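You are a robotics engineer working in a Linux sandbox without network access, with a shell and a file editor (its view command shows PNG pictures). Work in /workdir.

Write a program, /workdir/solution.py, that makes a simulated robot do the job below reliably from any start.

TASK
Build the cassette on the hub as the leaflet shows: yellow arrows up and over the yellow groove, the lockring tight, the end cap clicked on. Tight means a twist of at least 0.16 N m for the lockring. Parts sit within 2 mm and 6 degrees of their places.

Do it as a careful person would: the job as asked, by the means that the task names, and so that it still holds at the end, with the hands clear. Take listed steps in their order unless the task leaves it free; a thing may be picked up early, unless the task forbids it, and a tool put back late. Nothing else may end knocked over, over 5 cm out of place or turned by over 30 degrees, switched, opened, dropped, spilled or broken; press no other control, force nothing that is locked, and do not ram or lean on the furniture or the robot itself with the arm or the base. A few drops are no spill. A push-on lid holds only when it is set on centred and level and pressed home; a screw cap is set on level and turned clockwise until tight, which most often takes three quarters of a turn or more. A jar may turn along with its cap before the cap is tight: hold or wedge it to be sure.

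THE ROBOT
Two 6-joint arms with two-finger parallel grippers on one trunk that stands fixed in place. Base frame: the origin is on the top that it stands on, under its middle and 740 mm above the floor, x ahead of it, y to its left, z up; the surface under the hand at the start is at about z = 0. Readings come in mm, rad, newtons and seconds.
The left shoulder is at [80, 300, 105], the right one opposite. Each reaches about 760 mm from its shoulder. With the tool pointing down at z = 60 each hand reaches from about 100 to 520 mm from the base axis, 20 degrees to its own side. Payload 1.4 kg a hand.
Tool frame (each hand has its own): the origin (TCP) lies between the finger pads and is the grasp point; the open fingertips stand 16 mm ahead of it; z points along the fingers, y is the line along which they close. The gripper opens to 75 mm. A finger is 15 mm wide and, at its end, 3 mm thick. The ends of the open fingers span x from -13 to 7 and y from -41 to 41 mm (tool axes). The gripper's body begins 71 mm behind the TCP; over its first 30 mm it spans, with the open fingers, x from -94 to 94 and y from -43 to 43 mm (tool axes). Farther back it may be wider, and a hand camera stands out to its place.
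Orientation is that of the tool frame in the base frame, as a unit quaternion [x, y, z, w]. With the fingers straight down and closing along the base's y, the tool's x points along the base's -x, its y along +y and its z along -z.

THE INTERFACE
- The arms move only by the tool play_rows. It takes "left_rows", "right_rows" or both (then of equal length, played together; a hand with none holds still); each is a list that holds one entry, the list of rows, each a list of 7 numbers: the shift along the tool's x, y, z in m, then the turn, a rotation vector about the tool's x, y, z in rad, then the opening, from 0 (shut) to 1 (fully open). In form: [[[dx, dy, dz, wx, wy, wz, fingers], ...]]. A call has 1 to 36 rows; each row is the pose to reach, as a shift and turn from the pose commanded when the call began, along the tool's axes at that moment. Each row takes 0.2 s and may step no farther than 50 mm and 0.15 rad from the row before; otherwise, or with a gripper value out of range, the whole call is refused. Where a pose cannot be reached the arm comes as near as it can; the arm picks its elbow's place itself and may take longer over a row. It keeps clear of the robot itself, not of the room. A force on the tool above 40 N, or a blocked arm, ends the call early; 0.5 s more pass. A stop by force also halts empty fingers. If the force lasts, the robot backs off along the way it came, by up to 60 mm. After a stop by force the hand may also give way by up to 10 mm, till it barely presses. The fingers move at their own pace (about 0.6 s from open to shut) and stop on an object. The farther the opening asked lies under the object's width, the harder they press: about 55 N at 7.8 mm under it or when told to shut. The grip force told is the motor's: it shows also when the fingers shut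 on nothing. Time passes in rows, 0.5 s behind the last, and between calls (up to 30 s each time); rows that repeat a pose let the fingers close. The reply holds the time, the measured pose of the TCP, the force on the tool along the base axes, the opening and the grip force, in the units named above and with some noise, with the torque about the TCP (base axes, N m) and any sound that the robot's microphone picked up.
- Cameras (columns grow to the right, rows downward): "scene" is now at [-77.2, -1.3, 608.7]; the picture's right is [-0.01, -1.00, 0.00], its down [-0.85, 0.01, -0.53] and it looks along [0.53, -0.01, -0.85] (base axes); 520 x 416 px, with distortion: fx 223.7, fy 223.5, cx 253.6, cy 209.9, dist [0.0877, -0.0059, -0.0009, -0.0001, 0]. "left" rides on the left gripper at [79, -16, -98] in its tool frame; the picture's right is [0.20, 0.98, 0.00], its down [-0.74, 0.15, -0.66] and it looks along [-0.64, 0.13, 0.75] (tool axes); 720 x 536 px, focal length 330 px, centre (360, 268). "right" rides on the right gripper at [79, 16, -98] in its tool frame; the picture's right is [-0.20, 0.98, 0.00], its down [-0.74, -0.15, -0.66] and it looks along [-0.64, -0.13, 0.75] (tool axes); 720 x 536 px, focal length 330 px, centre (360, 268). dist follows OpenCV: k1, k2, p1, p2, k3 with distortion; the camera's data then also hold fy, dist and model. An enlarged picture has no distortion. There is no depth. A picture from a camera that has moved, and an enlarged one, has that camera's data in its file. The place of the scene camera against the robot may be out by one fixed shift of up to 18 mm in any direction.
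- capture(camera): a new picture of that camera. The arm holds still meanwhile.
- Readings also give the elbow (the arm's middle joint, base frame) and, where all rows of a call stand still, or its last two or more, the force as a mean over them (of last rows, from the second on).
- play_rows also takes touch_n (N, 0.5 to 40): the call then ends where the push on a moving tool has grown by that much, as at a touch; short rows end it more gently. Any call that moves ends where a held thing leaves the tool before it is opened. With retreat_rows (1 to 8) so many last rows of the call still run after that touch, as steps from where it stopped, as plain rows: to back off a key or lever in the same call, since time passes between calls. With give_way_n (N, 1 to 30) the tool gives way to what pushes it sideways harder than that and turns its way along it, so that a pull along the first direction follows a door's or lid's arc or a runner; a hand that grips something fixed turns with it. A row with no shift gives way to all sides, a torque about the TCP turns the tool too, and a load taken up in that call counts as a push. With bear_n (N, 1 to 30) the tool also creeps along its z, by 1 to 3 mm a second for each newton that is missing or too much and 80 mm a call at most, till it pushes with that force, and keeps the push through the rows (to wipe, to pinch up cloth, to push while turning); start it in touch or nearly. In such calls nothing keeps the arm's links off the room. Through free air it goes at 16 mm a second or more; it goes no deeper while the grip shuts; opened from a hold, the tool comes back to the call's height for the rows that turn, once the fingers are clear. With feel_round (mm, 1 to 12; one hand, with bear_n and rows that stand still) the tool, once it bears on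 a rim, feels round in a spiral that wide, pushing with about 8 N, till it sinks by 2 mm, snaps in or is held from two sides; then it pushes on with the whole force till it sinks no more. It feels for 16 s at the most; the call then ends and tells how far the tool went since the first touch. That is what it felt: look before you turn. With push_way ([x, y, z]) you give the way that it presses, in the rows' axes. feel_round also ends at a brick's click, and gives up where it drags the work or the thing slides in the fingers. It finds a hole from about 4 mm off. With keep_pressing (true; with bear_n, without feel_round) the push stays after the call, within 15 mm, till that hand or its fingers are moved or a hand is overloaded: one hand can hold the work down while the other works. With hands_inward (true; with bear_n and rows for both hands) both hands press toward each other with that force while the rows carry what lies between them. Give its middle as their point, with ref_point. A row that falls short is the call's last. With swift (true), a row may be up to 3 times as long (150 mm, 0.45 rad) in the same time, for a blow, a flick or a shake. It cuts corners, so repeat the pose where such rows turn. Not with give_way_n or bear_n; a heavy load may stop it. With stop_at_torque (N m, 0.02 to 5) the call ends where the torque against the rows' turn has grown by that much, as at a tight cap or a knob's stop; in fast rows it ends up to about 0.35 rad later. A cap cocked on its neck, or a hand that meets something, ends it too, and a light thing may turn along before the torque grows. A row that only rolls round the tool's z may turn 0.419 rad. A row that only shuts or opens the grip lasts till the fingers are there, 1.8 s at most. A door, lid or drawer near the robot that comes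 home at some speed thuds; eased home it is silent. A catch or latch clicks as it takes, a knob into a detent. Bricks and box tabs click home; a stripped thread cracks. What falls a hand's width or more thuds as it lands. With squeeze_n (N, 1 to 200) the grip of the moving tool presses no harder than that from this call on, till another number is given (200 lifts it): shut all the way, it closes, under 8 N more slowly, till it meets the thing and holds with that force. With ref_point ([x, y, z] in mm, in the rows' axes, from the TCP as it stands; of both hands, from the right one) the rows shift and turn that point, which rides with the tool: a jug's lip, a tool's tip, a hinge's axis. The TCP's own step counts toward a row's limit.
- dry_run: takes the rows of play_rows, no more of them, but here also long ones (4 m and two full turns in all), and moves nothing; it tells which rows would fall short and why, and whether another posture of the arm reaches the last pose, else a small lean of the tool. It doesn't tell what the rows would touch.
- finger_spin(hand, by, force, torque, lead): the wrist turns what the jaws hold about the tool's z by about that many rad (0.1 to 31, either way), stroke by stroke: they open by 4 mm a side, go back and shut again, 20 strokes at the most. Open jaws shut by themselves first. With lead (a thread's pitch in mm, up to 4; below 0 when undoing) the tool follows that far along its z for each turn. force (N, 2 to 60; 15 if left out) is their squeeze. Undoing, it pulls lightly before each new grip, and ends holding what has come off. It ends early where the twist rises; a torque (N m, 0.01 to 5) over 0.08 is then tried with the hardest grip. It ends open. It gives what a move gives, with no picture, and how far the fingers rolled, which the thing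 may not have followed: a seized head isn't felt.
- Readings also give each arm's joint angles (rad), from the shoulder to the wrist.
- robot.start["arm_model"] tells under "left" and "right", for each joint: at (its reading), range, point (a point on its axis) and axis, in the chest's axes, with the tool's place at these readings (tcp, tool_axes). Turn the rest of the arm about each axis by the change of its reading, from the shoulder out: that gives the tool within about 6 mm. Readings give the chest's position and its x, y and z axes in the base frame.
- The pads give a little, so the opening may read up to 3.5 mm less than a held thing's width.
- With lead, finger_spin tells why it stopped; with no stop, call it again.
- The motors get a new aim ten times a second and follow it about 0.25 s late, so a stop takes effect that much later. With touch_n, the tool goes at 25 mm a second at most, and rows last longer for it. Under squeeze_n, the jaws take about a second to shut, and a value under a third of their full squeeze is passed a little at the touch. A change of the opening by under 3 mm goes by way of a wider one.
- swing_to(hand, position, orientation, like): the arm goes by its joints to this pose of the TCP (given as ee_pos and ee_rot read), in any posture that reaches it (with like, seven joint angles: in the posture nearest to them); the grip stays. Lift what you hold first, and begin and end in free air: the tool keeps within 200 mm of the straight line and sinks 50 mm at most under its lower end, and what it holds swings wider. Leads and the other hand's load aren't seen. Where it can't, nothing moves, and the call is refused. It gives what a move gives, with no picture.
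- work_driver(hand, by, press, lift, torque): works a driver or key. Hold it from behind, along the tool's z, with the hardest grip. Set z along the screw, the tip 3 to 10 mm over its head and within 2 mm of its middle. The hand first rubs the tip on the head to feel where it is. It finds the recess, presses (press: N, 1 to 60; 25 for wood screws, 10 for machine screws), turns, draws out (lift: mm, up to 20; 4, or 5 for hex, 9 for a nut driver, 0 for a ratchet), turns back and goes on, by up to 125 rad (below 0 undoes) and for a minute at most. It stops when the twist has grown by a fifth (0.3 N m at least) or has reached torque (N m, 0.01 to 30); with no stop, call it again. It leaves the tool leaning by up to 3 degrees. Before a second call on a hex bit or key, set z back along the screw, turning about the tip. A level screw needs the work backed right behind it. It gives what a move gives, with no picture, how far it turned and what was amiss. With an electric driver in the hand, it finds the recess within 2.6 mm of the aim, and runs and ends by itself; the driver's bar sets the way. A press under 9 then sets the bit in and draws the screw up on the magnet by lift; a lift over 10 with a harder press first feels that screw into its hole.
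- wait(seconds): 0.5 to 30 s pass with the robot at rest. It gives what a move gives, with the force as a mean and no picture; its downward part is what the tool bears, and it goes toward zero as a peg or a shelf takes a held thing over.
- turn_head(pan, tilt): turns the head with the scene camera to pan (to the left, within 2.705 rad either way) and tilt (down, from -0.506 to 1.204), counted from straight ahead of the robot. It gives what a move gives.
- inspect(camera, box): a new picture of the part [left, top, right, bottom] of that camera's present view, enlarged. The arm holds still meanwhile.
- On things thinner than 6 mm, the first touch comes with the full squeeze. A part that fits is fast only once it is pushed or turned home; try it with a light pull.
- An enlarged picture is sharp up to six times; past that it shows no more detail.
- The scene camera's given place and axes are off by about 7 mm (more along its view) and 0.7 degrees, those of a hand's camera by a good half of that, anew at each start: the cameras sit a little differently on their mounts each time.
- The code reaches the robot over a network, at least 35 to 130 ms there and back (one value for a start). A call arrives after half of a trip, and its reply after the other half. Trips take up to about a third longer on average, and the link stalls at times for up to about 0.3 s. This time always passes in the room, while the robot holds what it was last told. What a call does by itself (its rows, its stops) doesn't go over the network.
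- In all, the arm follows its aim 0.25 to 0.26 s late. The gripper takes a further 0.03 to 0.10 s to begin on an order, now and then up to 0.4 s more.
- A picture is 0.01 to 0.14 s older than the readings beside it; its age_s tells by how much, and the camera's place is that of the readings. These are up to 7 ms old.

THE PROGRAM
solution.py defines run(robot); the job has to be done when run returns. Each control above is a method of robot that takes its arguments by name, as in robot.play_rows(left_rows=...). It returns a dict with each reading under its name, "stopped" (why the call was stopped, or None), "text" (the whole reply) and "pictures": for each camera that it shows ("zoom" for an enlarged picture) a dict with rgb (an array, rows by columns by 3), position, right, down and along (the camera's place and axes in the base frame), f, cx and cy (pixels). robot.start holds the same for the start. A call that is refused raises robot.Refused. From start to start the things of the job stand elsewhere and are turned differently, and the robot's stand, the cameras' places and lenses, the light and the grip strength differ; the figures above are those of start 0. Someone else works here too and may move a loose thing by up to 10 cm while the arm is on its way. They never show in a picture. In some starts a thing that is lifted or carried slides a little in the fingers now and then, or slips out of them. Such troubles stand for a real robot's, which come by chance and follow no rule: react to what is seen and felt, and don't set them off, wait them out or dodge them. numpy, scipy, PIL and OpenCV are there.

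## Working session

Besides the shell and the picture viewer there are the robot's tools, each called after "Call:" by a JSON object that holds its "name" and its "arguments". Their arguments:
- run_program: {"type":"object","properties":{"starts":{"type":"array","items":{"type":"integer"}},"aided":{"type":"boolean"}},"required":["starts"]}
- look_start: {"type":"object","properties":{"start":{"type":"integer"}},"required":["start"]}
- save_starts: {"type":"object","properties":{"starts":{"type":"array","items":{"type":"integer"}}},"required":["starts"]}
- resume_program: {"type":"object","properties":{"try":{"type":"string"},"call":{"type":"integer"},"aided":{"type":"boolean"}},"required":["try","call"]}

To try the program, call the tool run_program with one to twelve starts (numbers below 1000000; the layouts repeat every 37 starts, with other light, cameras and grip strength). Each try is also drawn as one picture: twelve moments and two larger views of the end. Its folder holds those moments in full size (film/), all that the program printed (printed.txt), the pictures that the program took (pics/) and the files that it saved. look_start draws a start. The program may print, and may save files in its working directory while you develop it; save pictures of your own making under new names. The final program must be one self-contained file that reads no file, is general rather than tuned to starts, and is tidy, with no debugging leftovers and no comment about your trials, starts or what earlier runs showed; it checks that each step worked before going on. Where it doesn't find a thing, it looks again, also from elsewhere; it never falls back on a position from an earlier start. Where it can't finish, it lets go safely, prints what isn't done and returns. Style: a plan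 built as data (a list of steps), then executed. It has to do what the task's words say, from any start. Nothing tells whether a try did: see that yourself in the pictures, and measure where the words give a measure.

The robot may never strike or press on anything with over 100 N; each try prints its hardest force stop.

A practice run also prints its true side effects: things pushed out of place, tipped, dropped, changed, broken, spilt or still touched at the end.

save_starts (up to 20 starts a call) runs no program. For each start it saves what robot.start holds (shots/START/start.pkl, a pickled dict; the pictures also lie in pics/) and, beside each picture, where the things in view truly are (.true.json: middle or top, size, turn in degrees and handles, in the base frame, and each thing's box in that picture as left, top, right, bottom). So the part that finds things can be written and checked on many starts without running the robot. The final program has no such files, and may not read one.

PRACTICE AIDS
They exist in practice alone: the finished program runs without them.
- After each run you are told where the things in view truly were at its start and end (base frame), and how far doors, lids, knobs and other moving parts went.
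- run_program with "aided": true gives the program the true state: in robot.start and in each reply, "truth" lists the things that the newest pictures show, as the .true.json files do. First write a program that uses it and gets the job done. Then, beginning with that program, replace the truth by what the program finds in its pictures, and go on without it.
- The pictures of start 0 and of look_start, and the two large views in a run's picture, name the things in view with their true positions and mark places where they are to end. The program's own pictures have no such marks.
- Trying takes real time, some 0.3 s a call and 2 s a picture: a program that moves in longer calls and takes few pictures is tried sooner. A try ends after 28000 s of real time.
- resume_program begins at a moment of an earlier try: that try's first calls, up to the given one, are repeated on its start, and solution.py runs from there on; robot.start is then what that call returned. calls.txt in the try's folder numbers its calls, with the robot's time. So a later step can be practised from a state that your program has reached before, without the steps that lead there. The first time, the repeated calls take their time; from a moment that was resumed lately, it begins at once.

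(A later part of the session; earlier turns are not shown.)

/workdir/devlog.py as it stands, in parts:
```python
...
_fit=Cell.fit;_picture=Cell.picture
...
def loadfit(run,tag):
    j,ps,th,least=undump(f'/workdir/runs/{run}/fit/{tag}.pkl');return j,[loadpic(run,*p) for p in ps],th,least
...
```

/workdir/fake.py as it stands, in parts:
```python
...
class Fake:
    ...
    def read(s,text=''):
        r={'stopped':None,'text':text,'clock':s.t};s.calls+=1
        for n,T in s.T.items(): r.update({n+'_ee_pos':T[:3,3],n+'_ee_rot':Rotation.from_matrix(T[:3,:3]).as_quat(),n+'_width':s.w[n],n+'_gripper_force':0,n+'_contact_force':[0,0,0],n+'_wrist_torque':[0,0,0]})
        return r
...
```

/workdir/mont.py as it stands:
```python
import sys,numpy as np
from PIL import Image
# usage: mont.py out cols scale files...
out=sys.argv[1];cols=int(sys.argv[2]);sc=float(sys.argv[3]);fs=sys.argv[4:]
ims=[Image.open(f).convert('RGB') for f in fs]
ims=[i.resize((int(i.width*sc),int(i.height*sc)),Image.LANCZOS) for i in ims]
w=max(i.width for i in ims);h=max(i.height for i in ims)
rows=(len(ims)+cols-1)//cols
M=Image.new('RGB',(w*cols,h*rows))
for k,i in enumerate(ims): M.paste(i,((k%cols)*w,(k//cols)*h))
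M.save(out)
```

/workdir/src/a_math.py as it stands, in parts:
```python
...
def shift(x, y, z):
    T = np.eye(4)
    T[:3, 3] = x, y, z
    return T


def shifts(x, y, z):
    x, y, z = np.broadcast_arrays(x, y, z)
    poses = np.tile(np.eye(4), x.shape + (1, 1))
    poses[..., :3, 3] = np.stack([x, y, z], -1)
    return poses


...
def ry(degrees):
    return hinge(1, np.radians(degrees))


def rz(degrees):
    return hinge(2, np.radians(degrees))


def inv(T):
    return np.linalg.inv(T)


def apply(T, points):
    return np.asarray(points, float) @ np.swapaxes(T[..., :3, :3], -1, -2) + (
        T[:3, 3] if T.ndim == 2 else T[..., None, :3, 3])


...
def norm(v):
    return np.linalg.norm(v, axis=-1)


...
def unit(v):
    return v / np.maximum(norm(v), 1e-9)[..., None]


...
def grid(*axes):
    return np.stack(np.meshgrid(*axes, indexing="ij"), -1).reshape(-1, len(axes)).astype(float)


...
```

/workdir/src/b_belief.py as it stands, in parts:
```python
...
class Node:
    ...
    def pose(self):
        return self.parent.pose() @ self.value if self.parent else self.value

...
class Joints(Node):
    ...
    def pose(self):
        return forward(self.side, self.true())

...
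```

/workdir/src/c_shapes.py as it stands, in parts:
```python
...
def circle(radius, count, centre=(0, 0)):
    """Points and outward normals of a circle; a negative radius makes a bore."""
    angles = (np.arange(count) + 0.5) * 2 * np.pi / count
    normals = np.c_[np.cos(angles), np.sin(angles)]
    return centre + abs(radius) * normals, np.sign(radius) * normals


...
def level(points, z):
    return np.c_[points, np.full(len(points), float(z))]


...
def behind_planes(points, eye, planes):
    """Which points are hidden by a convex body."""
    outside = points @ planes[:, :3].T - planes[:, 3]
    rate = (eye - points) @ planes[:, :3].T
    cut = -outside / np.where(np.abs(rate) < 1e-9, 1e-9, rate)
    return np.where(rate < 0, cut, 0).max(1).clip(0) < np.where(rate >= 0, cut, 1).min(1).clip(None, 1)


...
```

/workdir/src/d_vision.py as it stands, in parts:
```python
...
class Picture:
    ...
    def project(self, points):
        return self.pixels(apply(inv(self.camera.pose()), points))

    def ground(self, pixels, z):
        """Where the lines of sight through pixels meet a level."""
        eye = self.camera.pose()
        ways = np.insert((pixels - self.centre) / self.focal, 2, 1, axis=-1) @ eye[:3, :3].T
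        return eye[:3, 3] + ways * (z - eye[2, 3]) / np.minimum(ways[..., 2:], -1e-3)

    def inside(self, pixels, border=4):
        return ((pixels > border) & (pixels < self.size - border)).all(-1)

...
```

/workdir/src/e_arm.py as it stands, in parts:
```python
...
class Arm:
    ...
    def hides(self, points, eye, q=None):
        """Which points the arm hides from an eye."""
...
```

```bash
cd /workdir; cat src/k_finding.py src/l_closing.py; cat x7.py x8.py x6.py; cat devlog.py
```

```text
# ------------------------------------------------------------------------------------- finding

class Finding(Stacking):
    """Finds parts that lie loose."""

    def ground_at(self, point):
        """What lies under a point: the table or a base plate, and the height of its top."""
        for plate in (self.stand, self.tray, self.rack):
            if (np.abs(apply(inv(plate.pose()), point)[:2]) < plate.shape.bulk[0][3:5]).all():
                return plate, apply(plate.pose(), (0, 0, PLATE))[2]
        return self.table, self.table.pose()[2, 3]

    def blobs(self, picture, part):
        """Places on the bench where a patch of the part's colour and about its size shows, likeliest first."""
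        shape, eye, found = part.shape, picture.camera.pose()[:3, 3], []
        mask = cv2.morphologyEx((picture.colour(shape.colour) > 0.5).astype(np.uint8), cv2.MORPH_CLOSE, np.ones((3, 3)))
        _, _, stats, middles = cv2.connectedComponentsWithStats(mask)
        for area, pixel in zip(stats[1:, 4], middles[1:]):
            point = picture.ground(pixel, self.table.pose()[2, 3] + shape.height / 2)
            point = picture.ground(pixel, self.ground_at(point)[1] + shape.height / 2)
            seen = apply(inv(picture.camera.pose()), point)
            share = area * (seen[2] / picture.focal) ** 2 * seen[2] / norm(seen) / (3 * shape.radius ** 2)
            x, y, _ = apply(inv(self.stand.pose()), point)
            if seen[2] > 0 and 0.15 < share < 2.5 and -290 < x < 290 and -560 < y < 400:
                if not self.hidden(point[None], eye, part)[0] and (np.hypot(x + 33, y) > 7 or share > 0.6):
                    found.append((abs(np.log(share)), point))
        return [point for _, point in sorted(found, key=lambda entry: entry[0])]

    def identify(self, arm, part, point):
        """Tries the ways in which a part can lie near a point against a close picture."""
        shape = part.shape
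        picture = self.picture(arm.camera, point, shape.radius + 14)
        middle = shift(0, 0, -shape.height / 2)
        ways = [(np.eye(4), 0.03), (rx(180), 0)] + [(rz(yaw) @ ry(25), 0) for yaw in range(0, 360, 90)]
        ways += [(rz(yaw) @ ry(90), 0) for yaw in range(0, 360, 30)]
        kept, best = self.belief.keep(), (0.42, None)
        for k, (turn, bonus) in enumerate(ways):
            part.put(self.table, inv(self.table.pose()) @ shift(*point) @ turn @ middle, spread(4, (3, 3, 0)) if k < 2 else spread(5, (14, 14, 0)))
            if self.recognise(picture, part) and self.quality[part] + bonus > best[0]:
                best = self.quality[part] + bonus, self.belief.keep()
            self.belief.restore(kept)
        if best[1]:
            self.belief.restore(best[1])
            part.lost = False

    def open_side(self, point):
        """The direction from which a point near the hub is best seen."""
        away = np.r_[point[:2] - self.hub.pose()[:2, 3], 0]
        return unit(away) * np.clip(1 - norm(away) / 160, 0, 1) + (0, 0, 1)

    def examine(self, part, point):
        """Has a close look at a place."""
        arm = self.nearer_arm(point + (0, -60, 0))
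        try:
            self.go(arm, self.viewpoint(arm, point, 190, self.open_side(point) + (-0.3, 0, 0)), SLIT)
        except Trouble:
            return
        picture = self.picture(arm.camera)
        self.fit([picture], self.fixtures)
        for near in [near for near in self.blobs(picture, part) if norm(near - point) < 130][:3]:
            if part.lost:
                self.identify(arm, part, near)

    def overviews(self, part):
        """Pictures of the bench: from the head first, then from the hands wherever nothing was seen yet."""
        stand = self.stand.pose()
        unseen = apply(stand, level(grid(np.arange(-270, 271, 15), np.arange(-540, 381, 15)), PLATE + 6))
        behind = apply(inv(self.leaflet.parent.pose()), unseen)
        unseen = unseen[((behind[:, 0] < 0) | (np.abs(behind[:, 1]) > LEAFLET[0] / 2)) & (self.room_at(unseen, part) > 5)]
        for arm in self.arms:
            arm.travel(RESTING)
        for k in range(18):
            if k < 3:
                picture = self.picture(self.scene, apply(stand, (0, (0, -330, 250)[k], 0)), 240)
            else:
                wanted = np.exp(-0.5 * norm((unseen - stand[:3, 3] - (0, -80, 0)) / (150, 300, 1e3)) ** 2)
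                point = unseen[(np.exp(-0.5 * (distances(unseen, unseen) / 60) ** 2) @ wanted).argmax()]
                unseen, arm = unseen[norm(unseen - point) > 25], self.nearer_arm(point + (0, -60, 0))
                try:
                    self.go(arm, self.viewpoint(arm, point, 300, self.open_side(point)), SLIT)
                except Trouble:
                    continue
                picture = self.picture(arm.camera)
                self.fit([picture], self.fixtures)
            eye = picture.camera.pose()
            near = (apply(inv(eye), unseen)[:, 2] > 50) & (norm(unseen - eye[:3, 3]) < 1.8 * picture.focal)
            unseen = unseen[~(near & picture.inside(picture.project(unseen), 15) & ~self.hidden(unseen, eye[:3, 3], part))]
            yield picture
            if len(unseen) < 3:
                return

    def find(self, part):
        """Looks for a loose part until it is recognised from near by."""
        part.lost = True
        for picture in self.overviews(part):
            for point in self.blobs(picture, part)[:3]:
                self.examine(part, point)
                if not part.lost:
                    return
        raise Trouble(f"the {part.name} is not to be found")


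# ------------------------------------------------------------------------------------- closing

TIGHT, RING_SQUEEZE = 0.3, 15


class Closing(Finding):
    """Screws the lockring down and clicks the end cap on."""

    def arcs_from(self, arm, tools, width):
        """For tool poses on the lockring: the poses that turn it clockwise in steps of five degrees,
        and how many of those can be reached in a row."""
        hub = self.hub.pose()
        poses = (hub @ rz(-5.0 * np.arange(33)) @ inv(hub))[:, None] @ tools
        q, room = arm.solve(poses)
        free = np.cumprod(room > 0.1, 0).astype(bool)
        free[::3][free[::3]] = self.clearance(arm, q[::3][free[::3]], width, self.on_hub(), []) > 10
        return poses, np.cumprod(free, 0).sum(0)

    def stroke(self, arm, part, grip, push):
        """Turns the lockring as far as the arm goes. Returns whether the twist stopped it."""
        poses, (count,) = self.arcs_from(arm, (part.pose() @ inv(part.value))[None], grip.opening)
        q = arm.solve(poses[:max(count - 1, 2), 0])[0]
        aims = [arm.tool.reading_for(one) + arm.lean((0, 0, -push), self.hub.pose()[:3, 3], one) for one in q]
        arm.play(aims[:1], squeeze_n=RING_SQUEEZE)
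        stopped = arm.play(aims[1:], stop_at_torque=TIGHT)["stopped"]
        arm.play([arm.tool.q])
        return bool(stopped)

    def leave(self, arm, part, grip):
        """Lets go of a part on the hub."""
        height = self.height(part)
        arm.fingers_to(grip.opening)
        arm.held = None
        part.put(self.hub, shift(0, 0, height) @ SEAT_TURN, spread((0.3, 0.3, 1.0), (0.5, 0.5, 0)))
        arm.glide(shift(0, 0, 20) @ arm.pose(), 8)

    def ring_grip(self, part):
        """The hand and the grip with the longest stroke."""
        grips = rim_grips(part.shape, (5,), (15, 21, 27, 34, 42))
        grips.squeeze = RING_SQUEEZE
        ratings = {arm: np.where(np.isfinite(self.rate(arm, np.array([part.pose() @ grips.backed_off(20)]), grips.opening, self.on_hub(), (8,))),
                                 self.arcs_from(arm, part.pose() @ grips.poses, grips.opening)[1] - 20 * grips.costs, 0)
                   for arm in self.arms}
        arm = max(self.arms, key=lambda arm: ratings[arm].max())
        return arm, grips[ratings[arm].argmax()]
class Job(Closing): pass
def clock(): return [c[3]['clock'] for c in SPY.log if 'clock' in c[3]][-1]
def heard(a): note('HEARD',[l for l in a.heard.split('\n') if not l.startswith(('left','right','chest','head','clock'))],'T',a.torque)
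def experiment(j):
    j.mount('11');ck(j)
    part=j.parts['lockring'];arm,grip=j.fetch(part);j.bring(arm,part)
    try: j.thread(arm,part,lambda:0.4)
    except Trouble as e: note('TROUBLE',e);return
    j.watch(part,0.3);ck(j)
    j.other(arm).travel(RESTING);j.watchers=[arm.camera,arm.camera]
    a,g=j.ring_grip(part) if False else (None,None)
    stops=0
    for k in range(14):
        note('===== stroke',k);s=j.stroke(arm,part,grip,3 if k<3 else 0);heard(arm);note('stopped',s,'h',j.height(part))
        j.leave(arm,part,grip);j.spot(arm,part);note('HEIGHT',np.r_[j.error(part)]);print(k,s,np.r_[j.error(part)]);ck(j)
        stops=stops+1 if s else 0
        if stops>=2: break
        part.value=shift(0,0,j.height(part))@SEAT_TURN
        arm,grip=j.ring_grip(part);j.go(arm,part.pose()@grip.backed_off(20),grip.opening,j.on_hub());j.grasp(arm,part,grip)
        part.attach(arm.tool,spread(0.3,(0.5,0.5,0)));arm.held=part
    if arm.held: j.leave(arm,part,grip)
    note('===== cap')
    part=j.parts['end cap'];arm,grip=j.fetch(part);j.bring(arm,part)
    j.thread(arm,part,lambda:9.5);j.watch(part,0.3);ck(j)
    base=arm.tool.q;p=j.hub.pose()[:3,3]
    for f in(3,6,9,12,16,20,25):
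        arm.play([base+arm.lean((0,0,-f),p)]*2);heard(arm);j.watch(part,0.3,False);print(f,j.height(part),'click' in arm.heard)
        if 'click' in arm.heard: break
    arm.play(arm.ramp(arm.aim,arm.tool.q,10));j.leave(arm,part,grip);j.spot(arm,part);print(np.r_[j.error(part)]);arm.travel(RESTING)
def run(robot):
    j=resumed(robot);t=time.time()
    try: experiment(j)
    except Trouble as e: print('TROUBLE',e);note('TROUBLE',e)
    finally: finish();print('real',round(time.time()-t),'clock',clock())
class Job(Closing): pass
def clock(): return [c[3]['clock'] for c in SPY.log if 'clock' in c[3]][-1]
def experiment(j):
    part=j.parts['lockring'];part.value=shift(0,0,j.height(part))@SEAT_TURN
    arm,grip=j.ring_grip(part);grip.squeeze=45;j.go(arm,part.pose()@grip.backed_off(20),grip.opening,j.on_hub());j.grasp(arm,part,grip)
    hub=j.hub.pose();T0=arm.pose()
    def aim(a): return arm.tool.reading_for(arm.solve(hub@rz(-a)@inv(hub)@T0)[0])
    def ang(): return -np.degrees(offset(hub,arm.pose()@inv(T0)@hub)[5])
    def show(tag):
        a=ang();d=(aim(a+1)-aim(a))/np.radians(1)
        print(tag,'at %.1f'%a,'lagT %.2f'%((arm.aim-arm.tool.q)*STIFFNESS@d),'T',arm.torque,'F',arm.force,'w',arm.width,'g',arm.grip,[l for l in arm.heard.split('\n') if not l.startswith(('left','right','chest','head','clock'))])
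    show('start')
    for a in range(0,100,15):
        r=arm.play([aim(a+2.5*k) for k in range(1,7)],stop_at_torque=0.22);show('cmd %d'%(a+15))
        if r['stopped']: break
    a=ang()
    for k in range(1,22):
        r=arm.play([aim(a+1.5*k)]*2);show('static %.1f'%(a+1.5*k))
        if r['stopped'] or 'crack' in arm.heard or abs(arm.torque[2])>1.6: break
    arm.play([arm.tool.q]);arm.fingers_to(grip.opening);arm.glide(shift(0,0,20)@arm.pose(),8);j.spot(arm,part);print(np.r_[j.error(part)])
def run(robot):
    j=resumed(robot);t=time.time()
    try: experiment(j)
    except Trouble as e: print('TROUBLE',e);note('TROUBLE',e)
    finally: finish();print('real',round(time.time()-t),'clock',clock())
class Job(Finding): pass
ORDER='25 s1 23 s2 21 s3 19 s4 17 s5 15 s6 14 s7 13 12 11'.split()
def clock(): return [c[3]['clock'] for c in SPY.log if 'clock' in c[3]][-1]
traced(Handling,'stand_up');traced(Handling,'set_down');traced(Handling,'regrip')
def run(robot):
    j=Job(spy(robot));t=time.time();k=''
    try:
        j.open_view();j.find_fixtures();j.calibrate();status(j)
        for k in('lockring','end cap'):
            ck(j);note('=====',k);p=j.parts[k]
            try:
                j.find(p)
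                if norm(p.pose()[:2,3]-j.hub.pose()[:2,3])<130: j.stand_up(p)
            except Trouble as e:
                print(k,'TROUBLE',e);note('TROUBLE',e)
                if any(a.held for a in j.arms): raise
        ck(j);note('===== study');j.study('14','13','12','11');j.study('25','23','21','19','17','15')
        for k in ORDER:
            ck(j);note('=====',k);j.mount(k)
        ck(j);k='done'
    except Trouble as e: print(k,'TROUBLE',e);note('TROUBLE',e)
    finally: finish();print(k,'real',round(time.time()-t),'clock',clock())
import pickle,os,time,sys
from PIL import Image
np.set_printoptions(precision=2,suppress=True,linewidth=190)
class Spy:
    def __init__(s,r,n=0): s.r=r;s.start=r.start;s.n=n;s.Refused=r.Refused;s.log=[];s.pics=[]
    def __getattr__(s,k):
        def f(**a):
            s.n+=1;t=time.time();rep=getattr(s.r,k)(**a)
            s.log.append((s.n,k,a,{x:v for x,v in rep.items() if x!='pictures'},time.time()-t))
            for p in rep.get('pictures',{}).values(): s.lastpic=(s.n,p)
            if rep.get('stopped'): note('STOPPED',k,rep['stopped'])
            if k!='inspect':
                for l in rep['text'].split('\n'):
                    if (':' not in l[:24] and 'allow a turn' not in l) or 'sound' in l or 'heard' in l: note('  text:',l[:300])
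            return rep
        return f
SPY=None;LOGF=None;QUIET=True
def note(*a):
    global LOGF
    if LOGF is None: LOGF=open('dev.txt','w')
    print(SPY.n if SPY else '',*a,file=LOGF,flush=True)
class Pk(pickle.Pickler):
    def persistent_id(s,o):
        if isinstance(o,Spy): return 'ROBOT'
        if isinstance(o,type) and globals().get(o.__name__) is o and o.__module__==Spy.__module__: return o.__name__
        if isinstance(o,Picture): return 'PIC'
class Un(pickle.Unpickler):
    def persistent_load(s,k): return SPY if k=='ROBOT' else None if k=='PIC' else globals()[k]
def dump(o,f):
    with open(f,'wb') as h: Pk(h).dump(o)
def undump(f): return Un(open(f,'rb')).load()
def overlay(pic,things,hidden):
    im=pic.rgb.copy()
    for t in things:
        s=Sight(pic,t,hidden)
        for u,v in pic.pixels(apply(s.view(),s.points)): cv2.circle(im,(int((u-.5)*16),int((v-.5)*16)),18,(0,255,0),-1,cv2.LINE_AA,4)
    return im
_fit=Cell.fit;_picture=Cell.picture
def picture(self,*a,**k):
    p=_picture(self,*a,**k);p.n=SPY.n;p.data={x:v for x,v in SPY.lastpic[1].items() if x!='rgb'};os.makedirs('raw',exist_ok=True);cv2.imwrite(f'raw/{p.n:04d}.png',p.rgb[...,::-1],[cv2.IMWRITE_PNG_COMPRESSION,1]);return p
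def fit(self,pictures,things,least=None):
    t=time.time();os.makedirs('fit',exist_ok=True);tag=f'fit/{pictures[-1].n:04d}'
    while os.path.exists(tag+'.pkl'): tag+='b'
    dump((self,[(p.n,p.data,p.camera) for p in pictures],things,least),tag+'.pkl')
    cam=pictures[0].camera;before=[inv(cam.pose())@x.pose() for x in things]
    ok=_fit(self,pictures,things,least)
    note('fit',[p.camera.name+'x%.1f'%(p.focal/p.camera.focal) for p in pictures],'OK' if ok else 'REJECTED',' '.join('%s q%.2f d%.1f/%.1f'%(x.name[:9],self.quality[x],norm(offset(b,inv(cam.pose())@x.pose())[:3]),np.degrees(norm(offset(b,inv(cam.pose())@x.pose())[3:]))) for x,b in zip(things,before) if self.quality[x]),'t%.1f'%(time.time()-t))
    Image.fromarray(np.hstack([cv2.resize(overlay(p,things,self.hidden),(720,536)) for p in pictures])).save(tag+'.jpg',quality=88)
    return ok
Cell.fit=fit;Cell.picture=picture
def spy(robot,n=0):
    global SPY
    SPY=Spy(robot,n);return SPY
def finish(): pickle.dump(SPY.log,open('calls.pkl','wb'))
def status(j):
    for a in j.arms: note(a.name,'off',np.degrees(a.tool.value[:6]),'sag',np.degrees(a.tool.value[6:12]),'rest',np.degrees(a.tool.value[12:]),'sd',np.degrees(np.sqrt(np.diag(j.belief.cover)[a.tool.rows][:6])))
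    for t in j.fixtures+[j.leaflet]: note(t.name,t.pose()[:3,3],np.degrees(offset(np.eye(4),t.pose())[3:]))
def resumed(robot):
    f=open('/workdir/resume.txt').read().split()[0];spy(robot,int(f.split('ck')[-1].split('.')[0]));j=undump('/workdir/runs/'+f)
    if 'Job' in globals(): j.__class__=Job
    if 'reshape' in globals(): reshape(j)
    return j
def loadpic(run,n,d,cam):
    d=dict(d);d['rgb']=np.array(Image.open(f'/workdir/runs/{run}/raw/{n:04d}.png').convert('RGB'));p=Picture(d,cam);p.n=n;p.data=d;return p
def loadfit(run,tag):
    j,ps,th,least=undump(f'/workdir/runs/{run}/fit/{tag}.pkl');return j,[loadpic(run,*p) for p in ps],th,least
def deg(o): return np.r_[o[:3],np.degrees(o[3:])]
def reshape(j):
    for t in j.things: t.shape.screen=getattr(t.shape,'screen',None)
    j.leaflet.shape=leaflet_shape();j.things[0].shape=post_shape()
    old=[t for t in j.things if t.name.startswith('next work')]
    for t in old: t.shape=Shape()
    old[0].shape=neighbours_shape();old[0].parent=j.stand
    if 'lockring' not in j.parts:
        for key, shape in (("lockring", lockring_shape()), ("end cap", cap_shape())):
            j.parts[key] = j.add(key, shape, j.table, np.eye(4), spread(0, 0));j.parts[key].lost = True
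    j.hub.shape=freehub_shape();j.tray.shape=tray_shape();j.stand.shape=stand_shape();j.rack.shape=rack_shape()
    for k,t in j.parts.items():
        if k[0]=='s': t.shape=spacer_shape()
        elif k=='lockring': t.shape=lockring_shape()
        elif k=='end cap': t.shape=cap_shape()
        elif k[0] in '12': t.shape=sprocket_shape(int(k),SPACER if int(k)<13 else 0)
_play=Arm.play;LAG=[]
def play(self,aims,opening=None,**o):
    a0,q0=self.aim,self.tool.q;r=_play(self,aims,opening,**o);LAG.append((SPY.n,self.side,a0,q0,np.array(aims),self.tool.q,self.force,self.torque,o))
    note('   play',self.name[0],len(aims),'lag',np.degrees(np.array(aims)[-1]-self.tool.q),'F',self.force,'w',self.width,'g',self.grip,o or '',np.r_[self.cell.error(self.held)] if self.held and hasattr(self.cell,'error') and norm(self.cell.error(self.held)[0])<45 else '');return r
Arm.play=play
def finish(): pickle.dump(SPY.log,open('calls.pkl','wb'));pickle.dump(LAG,open('lag.pkl','wb'))
def ck(j): dump(j,f'ck{SPY.n}.pkl');note('CHECKPOINT')
_watch=Stacking.watch
def watch(self,part,*a,**k):
    b=np.r_[self.error(part)];g=part.value;_watch(self,part,*a,**k)
    note('WATCH',part.name,b,'->',np.r_[self.error(part)],'dG',deg(offset(g,part.value)))
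Stacking.watch=watch
def traced(cls,name,ckpt=False):
    f=getattr(cls,name)
    def g(self,*a,**k):
        if ckpt: ck(self)
        note('>>',name,*[getattr(x,'name',x if isinstance(x,str) else '') for x in a],'t',next((c[3]['clock'] for c in SPY.log[::-1] if 'clock' in c[3]),0) if SPY else 0);r=f(self,*a,**k)
        if isinstance(r,(bool,np.bool_)): note('<<',name,r)
        return r
    setattr(cls,name,g)
for c,n in((Handling,'take'),(Handling,'hand_over'),(Stacking,'bring'),(Stacking,'thread'),(Stacking,'let_down'),(Stacking,'seated'),(Finding,'find'),(Finding,'examine'),(Finding,'identify')): traced(c,n)
```

```bash
cd /workdir; R=runs/025_start1/raw; python mont.py /tmp/m1.png 3 1.0 $R/0279.png $R/0280.png $R/0281.png $R/0300.png $R/0287.png $R/0288.png; python mont.py /tmp/m2.png 2 1.0 $R/0291.png $R/0293.png $R/0295.png $R/0297.png; cat runs/025_start1/printed.txt | tail -5
```

```text
s5 right let go at [ 419.85 -211.54   93.22]
   []
11 right let go at [ 331.94 -207.53  128.83]
   ['heard: thud']
real 524 clock 518.2
```

View /tmp/m1.png

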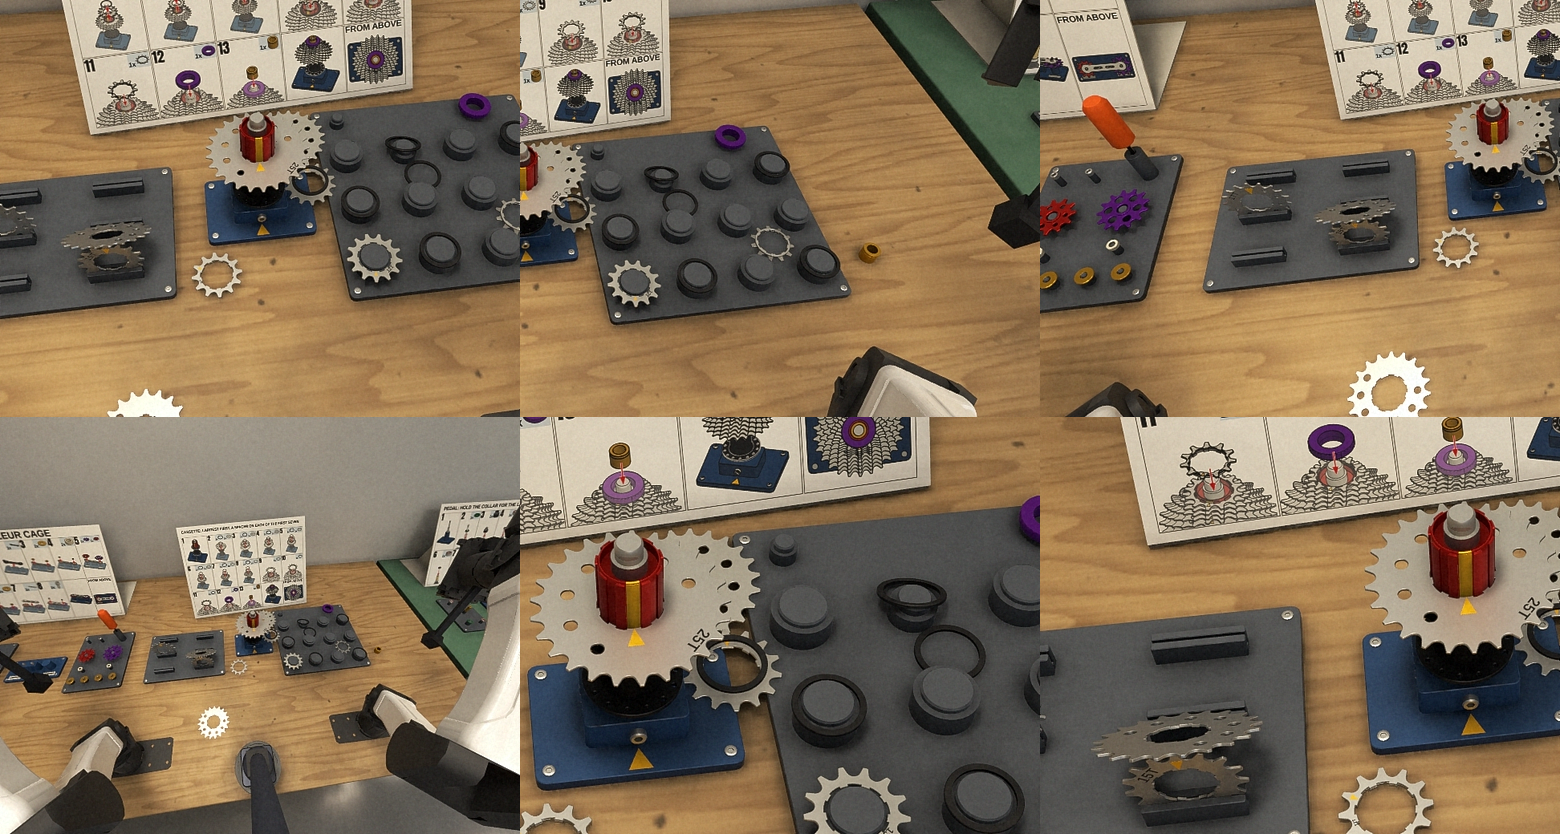

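View /tmp/m2.png

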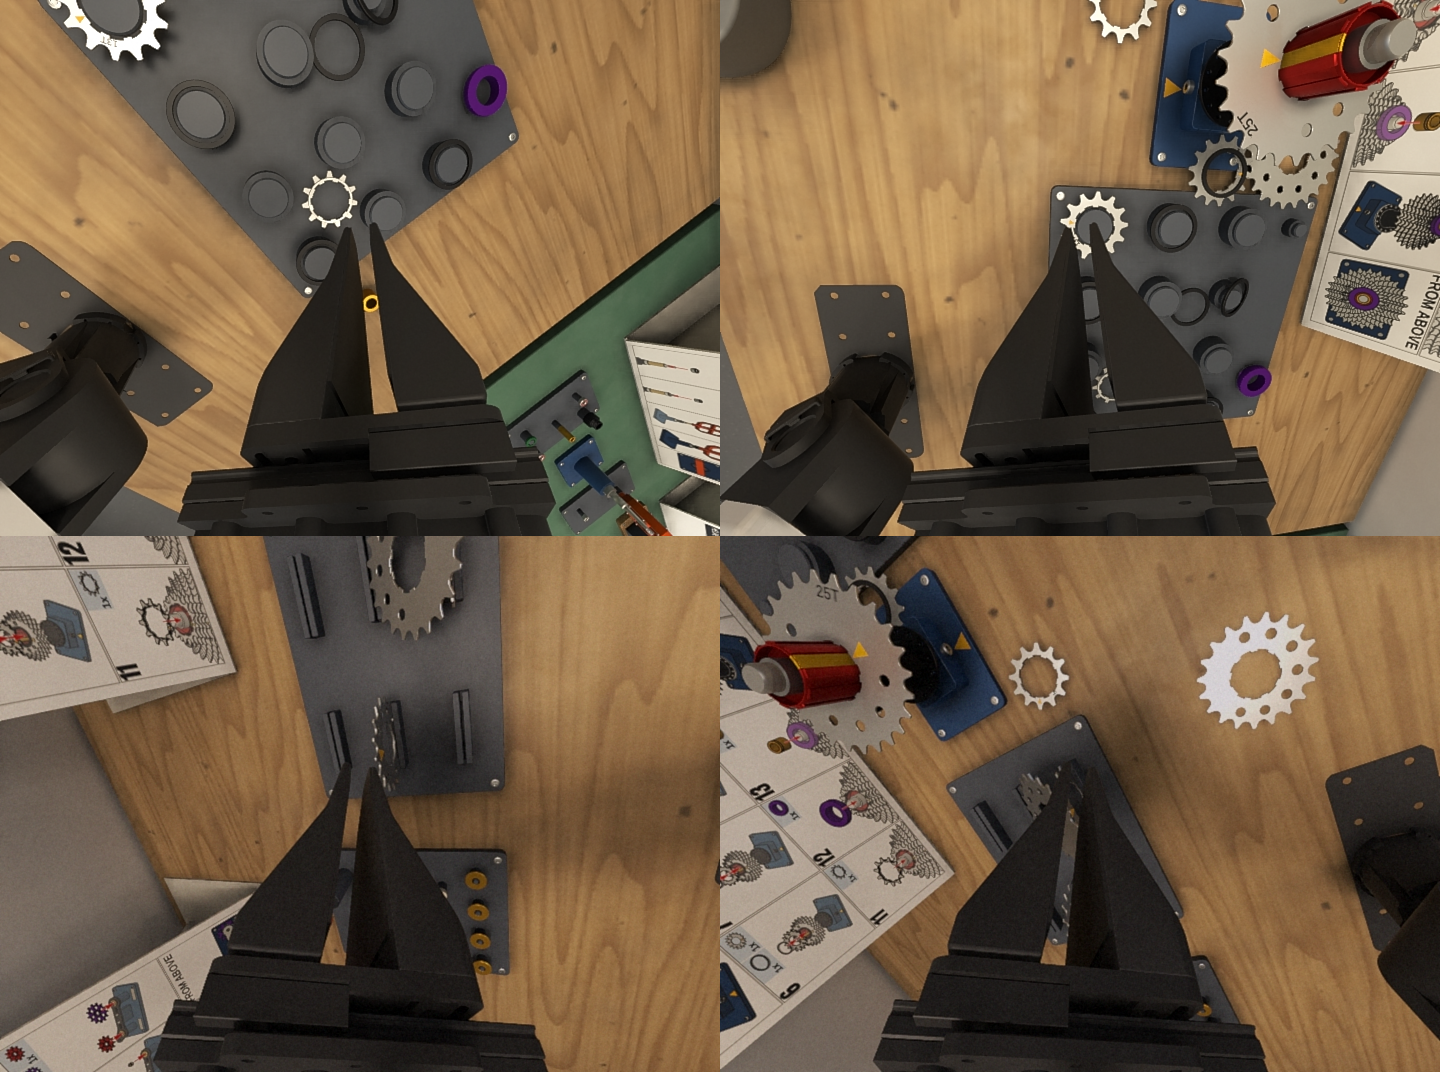

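```bash
cd /workdir; cat load.py sub.py f3.py f1.py; cat fake.py; ls runs/025_start1/fit | tail -32 | tr '\n' ' '; grep -h "seated" runs/022_start*/dev.txt | grep "<<" | awk '{print $NF}' | sort | uniq -c; cat runs/022_start*/printed.txt | grep "not seated"
```

```text
import glob
for _f in sorted(glob.glob('/workdir/src/*.py'))+['/workdir/devlog.py']: exec(compile(open(_f).read(),_f,'exec'))
def sub(f,*pairs):
    s=open(f).read()
    for a,b in zip(pairs[::2],pairs[1::2]):
        assert s.count(a)==1,(f,a,s.count(a));s=s.replace(a,b)
    open(f,'w').write(s)
def swap(f,a,b,new):
    s=open(f).read();i=s.index(a);k=s.index(b,i) if b else len(s);open(f,'w').write(s[:i]+new+s[k:])
exec(open('fake.py').read());exec(open('x7.py').read())
os.chdir('/tmp')
j=undump('/workdir/runs/022_start1/ck526.pkl');j.__class__=Job;reshape(j)
os.chdir('/workdir');dump(j,'/tmp/j.pkl');j,f=fakejob(Job,0,0,'/tmp/j.pkl');os.chdir('/tmp')
ck=lambda j:None;t=time.time();experiment(j);print(f.t,time.time()-t)
exec(open('fake.py').read())
import traceback
class Job(Finding): pass
ORDER='25 s1 23 s2 21 s3 19 s4 17 s5 15 s6 14 s7 13 12 11'.split()
_route=Cell.route
def route(self,arm,goal,width,ignore=()):
    t=time.time()
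    try: r=_route(self,arm,goal,width,ignore)
    except Trouble:
        e=np.array([arm.tool.true(),goal]);print('  NOROUTE',arm.name,[f.name for f in traceback.extract_stack()[1:-1] if f.name!='g'],e.round(2).tolist(),forward(arm.side,e)[:,:3,3].round().tolist(),self.clearance(arm,e,width,ignore),self.clearance(arm,e,width,ignore,[]),'other',self.other(arm).tool.q,round(time.time()-t,1));raise
    if time.time()-t>2: print('  slow route',arm.name,round(time.time()-t,1))
    return r
Cell.route=route
for dx,dy in [SHIFTS[int(a)] for a in sys.argv[1:]] or SHIFTS:
    j,f=fakejob(Job,dx,dy);t=time.time()
    for k,(post,yaw) in ON_TRAY.items(): j.parts[k].value=shift(*post,24)@rz(yaw)
    try:
        k='study';j.study('14','13','12','11');j.study('25','23','21','19','17','15')
        for k in ORDER: j.mount(k)
    except Trouble as e: print('TROUBLE',e)
    print(dx,dy,k,'sim',round(f.t),'calls',f.calls,'pics',f.npic,'real',round(time.time()-t),flush=True)
# kinematic stand-in for the robot: catches crashes and planning failures offline
exec(open('load.py').read())
class Fake:
    class Refused(Exception): pass
    def __init__(s,j):
        s.j=j;s.start=None;s.T={a.name:forward(a.side,a.tool.q) for a in j.arms};s.w={a.name:a.width for a in j.arms};s.least={'left':0,'right':0};s.t=0;s.calls=0;s.npic=0
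    def read(s,text=''):
        r={'stopped':None,'text':text,'clock':s.t};s.calls+=1
        for n,T in s.T.items(): r.update({n+'_ee_pos':T[:3,3],n+'_ee_rot':Rotation.from_matrix(T[:3,:3]).as_quat(),n+'_width':s.w[n],n+'_gripper_force':0,n+'_contact_force':[0,0,0],n+'_wrist_torque':[0,0,0]})
        return r
    def play_rows(s,**a):
        for n in s.T:
            if n+'_rows' in a:
                rows=np.array(a[n+'_rows'][0]);assert 1<=len(rows)<=36
                P=[np.eye(4)]+[frame(r[:3]*1000,r[3:6]) for r in rows]
                for p,q in zip(P,P[1:]):
                    o=offset(p,q)
                    if norm(o[:3])>50 or norm(o[3:])>0.15: raise Exception('row too long %s'%o)
                s.T[n]=s.T[n]@P[-1];o=rows[-1,6]*75
                if o>s.least[n]: s.least[n]=0 if o>0 else s.least[n]
                s.w[n]=max(o,s.least[n]);s.t+=0.2*len(rows)+0.6
        return s.read('click')
    def swing_to(s,hand,position,orientation,like): s.T[hand]=pose_of(position,orientation);return s.read()
    def wait(s,seconds): return s.read()
def fakejob(Job,dx,dy,ck='runs/014_start0/ck37.pkl'):
    global SPY
    j=undump(ck);j.__class__=Job;reshape(j)
    for t in j.fixtures+[j.leaflet]:
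        if t.parent.parent is j.table: t.parent.value=shift(dx,dy,0)@t.parent.value
    f=Fake(j);j.robot=spy(f);j.quality={t:0.6 for t in j.things}
    class P: pass
    def pic(camera,point=None,radius=None):
        if point is not None: camera.box(point,radius)
        f.npic+=1;f.t+=0.3;p=P();p.camera=camera;return p
    j.picture=pic;j.fit=lambda *a,**k:True;j.tinted=lambda *a:True;j.read_arrow=lambda *a:True
    for a in j.arms:
        def lean(forces,point,q=None,a=a):
            F=np.asarray(forces,float);return inverse(a.side,shifts(*(F*(0.3,0.3,1.5)).T)@forward(a.side,a.aim))[0]-a.aim
        a.lean=lean
    g=j.grasp
    def grasp(arm,part,grip):
        fi=arm.fingers_to
        def ft(o,**k):
            f.least[arm.name]=grip.width-1;return fi(o,**k)
        arm.fingers_to=ft
        try: return g(arm,part,grip)
        finally: del arm.fingers_to
    j.grasp=grasp
    return j,f
LOGF=open('/tmp/fake.txt','w')
SHIFTS=((0,0),(0,-250),(0,-300),(0,-350),(-50,-350),(-100,-350),(-150,-350))
0266.jpg 0266.pkl 0279.jpg 0279.pkl 0280.jpg 0280.pkl 0281.jpg 0281.pkl 0282.jpg 0282.pkl 0283.jpg 0283.pkl 0284.jpg 0284.pkl 0285.jpg 0285.pkl 0286.jpg 0286.pkl 0287.jpg 0287.pkl 0288.jpg 0288.pkl 0289.jpg 0289.pkl 0291.jpg 0291.pkl 0293.jpg 0293.pkl 0295.jpg 0295.pkl 0297.jpg 0297.pkl       2 False
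     65 True
```

```bash
cd /workdir; cat > p1.py <<'EOF'
exec(open('load.py').read())
class Tracing:
    """Rates poses of a flat ring by the edges in a picture."""
    def __init__(self, picture, shape, pixels_per_mm):
        self.picture, self.shape, self.zoom, self.maps = picture, shape, pixels_per_mm, {}
    def rate(self, line, poses, mm):
        picture=self.picture
        if mm not in self.maps:
            width, wide = (2 * round(k * self.zoom / 2) + 1 for k in (max(mm,2/self.zoom), 3*mm+6))
            maps = [cv2.blur(cv2.dilate(edges, np.ones((width, width))), (width, width)) for edges in picture.edges]
            self.maps[mm] = np.array([image - 0.6 * cv2.blur(image, (wide, wide)) for image in maps])
        view = (inv(picture.camera.pose()) @ poses).astype(np.float32)
        points, normals = line
        pixels = picture.pixels(apply(view, level(points, self.shape.height)))
        along = picture.pixels(apply(view, level(points + normals[:, ::-1] * [-1, 1], self.shape.height))) - pixels
        ways = np.round(np.arctan2(-along[..., 0], along[..., 1]) / np.pi * picture.WAYS).astype(int) % picture.WAYS
        at = np.clip(pixels, 0, picture.size - 1).astype(int)
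        return self.maps[mm][ways, at[..., 1], at[..., 0]].mean(-1)
def rings(j,picture,part,top=10):
    shape=part.shape;eye=picture.camera.pose()[:3,3];random=j.random
    zoom=picture.focal/norm(picture.ground(picture.size/2,10)-eye)
    step=max(2,2.5*zoom)
    points=picture.ground(grid(np.arange(0,picture.size[0],step),np.arange(0,picture.size[1],step)),10)
    x,y,_=apply(inv(j.stand.pose()),points).T
    points=points[(x>-340)&(x<290)&(y>-560)&(y<400)]
    points=points[~behind_planes(apply(inv(j.leaflet.pose()),points),apply(inv(j.leaflet.pose()),eye),j.leaflet.shape.screen)]
    for a in j.arms: points=points[~a.hides(points,eye)]
    tr=Tracing(picture,shape,zoom);bore=circle(17.3,20)
    tilts=[np.eye(4)]+[rz(a)@ry(28) for a in range(0,360,90)]
    S=np.array([tr.rate(bore,shifts(*points.T)@t,2.5)*(1 if k==0 else .85) for k,t in enumerate(tilts)]);s=S.max(0)
    rim=shape.walls[0][:2] if shape.teeth else circle(21.3,40)
    some=random.permutation(len(rim[0]))[:70];line=tuple(np.vstack([a[some],b]) for a,b in zip(rim,circle(17.3,30)))
    out=[]
    for n in range(top):
        k=s.argmax();p=points[k];s0=s[k];s=np.where(norm(points-p)<14,-1,s)
        best=np.array([shift(*p)@t for t in (tilts[0],tilts[S[:,k].argmax()])]*15);sight=unit(eye-p)
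        for mm,amount in ((4,1),(4,.7),(2.5,.5),(2.5,.35),(1.2,.2),(1.2,.12),(1.2,.07)):
            tries=np.tile(best,(20,1,1));size=amount*random.uniform(.2,1,(len(tries),1))
            tries[:,:3,3]+=size*(3*random.normal(size=(len(tries),3))+25*random.normal(size=(len(tries),1))*sight)
            tries[:,:3,:3]=tries[:,:3,:3]@Rotation.from_rotvec(size*random.normal(size=(len(tries),3))*(.35,.35,.3)).as_matrix()
            tries=np.vstack([best,tries]);tilt=norm(tries[:,2,:2]);low=tries[:,2,3]-shape.radius*tilt
            sc=tr.rate(line,tries,mm)-0.03*tilt-0.004*((-low).clip(0)+(low-25).clip(0))
            order=np.argsort(-sc)[:30];best=tries[order]
        out.append((sc[order[0]],s0,best[0]))
    return sorted(out,key=lambda e:-e[0])
TRUTH={'23':[(444,-74,5)],'21':[(301,130,53)],'19':[(117,101,1)],'14':[(371,-91,9)],'12':[(269,24,2)],'11':[(292,-312,9)],'s2':[(374,-93,11),(366,-225,9),(408,-211,18),(327,-140,25),(256,-210,25),(256,-350,25),(400,-350,25)]}
if __name__=='__main__':
  for tag in sys.argv[1:]:
    j,pics,th,least=loadfit('025_start1',tag);j.__class__=Finding;_fit(j,pics,th);p=pics[0]
    for key,T in TRUTH.items():
        vis=[k for k,t in enumerate(T) if p.inside(p.project(np.array(t,float)),10)]
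        t=time.time();r=rings(j,p,j.parts[key]);s=''
        for sc,s0,P in r[:8 if key=='s2' else 4]:
            d=norm(p.project(np.array(T,float))-p.project(P[:3,3]))*norm(P[:3,3]-p.camera.pose()[:3,3])/p.focal
            s+=' %s%.2f/%.2f'%('*%d:'%d.argmin() if d.min()<9 else '',sc,s0)+('(z%.0f t%.0f)'%(P[2,3],np.degrees(np.arccos(P[2,2]))) if d.min()<9 else '')
        print(tag,key,vis,s,'%.1fs'%(time.time()-t))
EOF
python p1.py 0279 0280 0281 0291 0293 0297
```

```text
Traceback (most recent call last):
  File "/workdir/p1.py", line 49, in <module>
    j,pics,th,least=loadfit('025_start1',tag);j.__class__=Finding;_fit(j,pics,th);p=pics[0]
                    ~~~~~~~^^^^^^^^^^^^^^^^^^
  File "/workdir/devlog.py", line 66, in loadfit
    j,ps,th,least=undump(f'/workdir/runs/{run}/fit/{tag}.pkl');return j,[loadpic(run,*p) for p in ps],th,least
                  ~~~~~~^^^^^^^^^^^^^^^^^^^^^^^^^^^^^^^^^^^^^^
  File "/workdir/devlog.py", line 31, in undump
    def undump(f): return Un(open(f,'rb')).load()
                          ~~~~~~~~~~~~~~~~~~~~~^^
  File "/workdir/devlog.py", line 28, in persistent_load
    def persistent_load(s,k): return SPY if k=='ROBOT' else None if k=='PIC' else globals()[k]
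                                                                                  ~~~~~~~~~^^^
KeyError: 'Job'
```

```bash
cd /workdir; sed -i "s/^class Tracing:/class Job(Closing): pass\nclass Tracing:/" p1.py; python p1.py 0279 0280 0281 0291 0293 0297
```

```text
0279 23 [0]  0.28/0.42 0.26/0.43 0.25/0.51 0.22/0.51 1.7s
0279 21 [0]  0.27/0.43 0.26/0.42 0.24/0.52 0.23/0.51 1.7s
0279 19 []  0.32/0.43 0.28/0.42 0.28/0.44 0.27/0.52 1.7s
0279 14 [0]  0.46/0.52 *0:0.45/0.43(z14 t4) 0.38/0.51 0.31/0.44 1.7s
0279 12 [0]  *0:0.55/0.51(z2 t1) 0.48/0.53 0.38/0.42 0.31/0.43 1.5s
0279 11 []  0.46/0.51 0.40/0.53 0.38/0.43 0.37/0.42 1.5s
0279 s2 [0, 1, 2, 3, 4]  *2:0.45/0.44(z15 t23) 0.41/0.52 *0:0.41/0.42(z16 t2) *3:0.41/0.50(z5 t8) 0.41/0.47 0.40/0.42 *4:0.39/0.47(z7 t19) 0.38/0.52 1.6s
0280 23 [0]  0.26/0.44 0.24/0.49 0.23/0.48 0.23/0.45 1.7s
0280 21 []  0.27/0.44 0.26/0.49 0.25/0.45 0.23/0.48 1.7s
0280 19 []  0.30/0.44 0.28/0.49 0.24/0.45 0.23/0.49 1.8s
0280 14 [0]  0.46/0.49 *0:0.46/0.44(z9 t3) 0.34/0.49 0.26/0.42 1.7s
0280 12 []  0.50/0.49 0.41/0.43 0.40/0.49 0.31/0.40 1.9s
0280 11 [0]  0.48/0.49 0.43/0.49 0.37/0.40 0.37/0.43 1.5s
0280 s2 [0, 1, 2, 3, 4, 5, 6]  *2:0.46/0.42(z26 t25) 0.45/0.51 0.42/0.48 *0:0.42/0.41(z17 t2) 0.41/0.43 0.41/0.50 *3:0.41/0.48(z5 t8) 0.40/0.44 1.2s
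0281 23 [0]  0.41/0.31 0.31/0.32 0.31/0.42 0.30/0.55 1.4s
0281 21 [0]  *0:0.36/0.32(z29 t40) 0.36/0.55 0.32/0.33 0.32/0.42 1.5s
0281 19 [0]  *0:0.45/0.55(z5 t3) 0.41/0.31 0.38/0.32 0.35/0.42 1.2s
0281 14 [0]  0.43/0.33 *0:0.42/0.42(z4 t2) 0.41/0.31 0.39/0.50 1.3s
0281 12 [0]  *0:0.55/0.49(z3 t1) 0.44/0.33 0.41/0.31 0.39/0.41 1.6s
0281 11 []  0.47/0.49 0.44/0.33 0.41/0.31 0.39/0.31 1.7s
0281 s2 [0]  0.45/0.31 *0:0.42/0.42(z14 t3) 0.40/0.45 0.40/0.50 0.39/0.31 0.37/0.37 0.37/0.55 0.33/0.34 1.6s
0291 23 []  0.23/0.58 0.19/0.41 0.19/0.49 0.19/0.37 1.8s
0291 21 []  0.23/0.58 0.20/0.41 0.19/0.49 0.17/0.48 1.4s
0291 19 []  0.24/0.58 0.20/0.41 0.20/0.48 0.20/0.49 1.3s
0291 14 []  0.32/0.58 0.23/0.48 0.21/0.41 0.20/0.49 1.4s
0291 12 []  0.45/0.55 0.33/0.36 0.26/0.42 0.23/0.48 2.2s
0291 11 [0]  0.59/0.55 0.30/0.36 0.26/0.42 0.24/0.48 1.7s
0291 s2 [1, 4, 5, 6]  *1:0.42/0.48(z16 t2) 0.41/0.57 0.39/0.49 0.38/0.38 *5:0.37/0.41(z13 t37) *4:0.36/0.42(z27 t6) 0.35/0.42 0.32/0.36 1.5s
0293 23 [0]  0.35/0.33 0.34/0.37 0.33/0.37 0.28/0.37 1.8s
0293 21 []  0.43/0.37 0.39/0.37 0.36/0.33 0.28/0.37 1.4s
0293 19 []  0.43/0.37 0.38/0.37 0.37/0.33 0.29/0.37 2.3s
0293 14 [0]  *0:0.50/0.47(z8 t0) 0.45/0.37 0.45/0.37 0.38/0.33 1.6s
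0293 12 []  0.47/0.36 0.46/0.36 0.43/0.47 *0:0.38/0.38(z8 t9) 1.4s
0293 11 [0]  0.49/0.36 0.46/0.36 0.35/0.47 0.35/0.38 1.5s
0293 s2 [0, 1, 2, 3, 4, 5, 6]  0.50/0.38 0.46/0.35 *2:0.45/0.44(z25 t23) *0:0.44/0.45(z18 t1) *1:0.40/0.44(z11 t16) *3:0.39/0.49(z2 t6) 0.34/0.37 0.30/0.34 1.8s
0297 23 [0]  0.32/0.30 0.31/0.30 0.26/0.55 0.22/0.53 3.5s
0297 21 [0]  0.35/0.55 0.31/0.30 0.31/0.30 0.25/0.29 2.5s
0297 19 [0]  *0:0.62/0.55(z2 t1) 0.37/0.29 0.35/0.30 0.32/0.30 2.0s
0297 14 [0]  0.40/0.30 0.38/0.53 0.34/0.30 0.34/0.29 1.5s
0297 12 [0]  *0:0.60/0.52(z1 t1) 0.34/0.30 0.33/0.30 0.33/0.36 1.6s
0297 11 []  0.47/0.52 0.38/0.31 0.35/0.30 0.35/0.36 1.9s
0297 s2 [0]  0.44/0.31 0.38/0.53 0.32/0.30 0.31/0.33 0.30/0.30 0.29/0.31 0.28/0.29 0.28/0.55 1.4s
```

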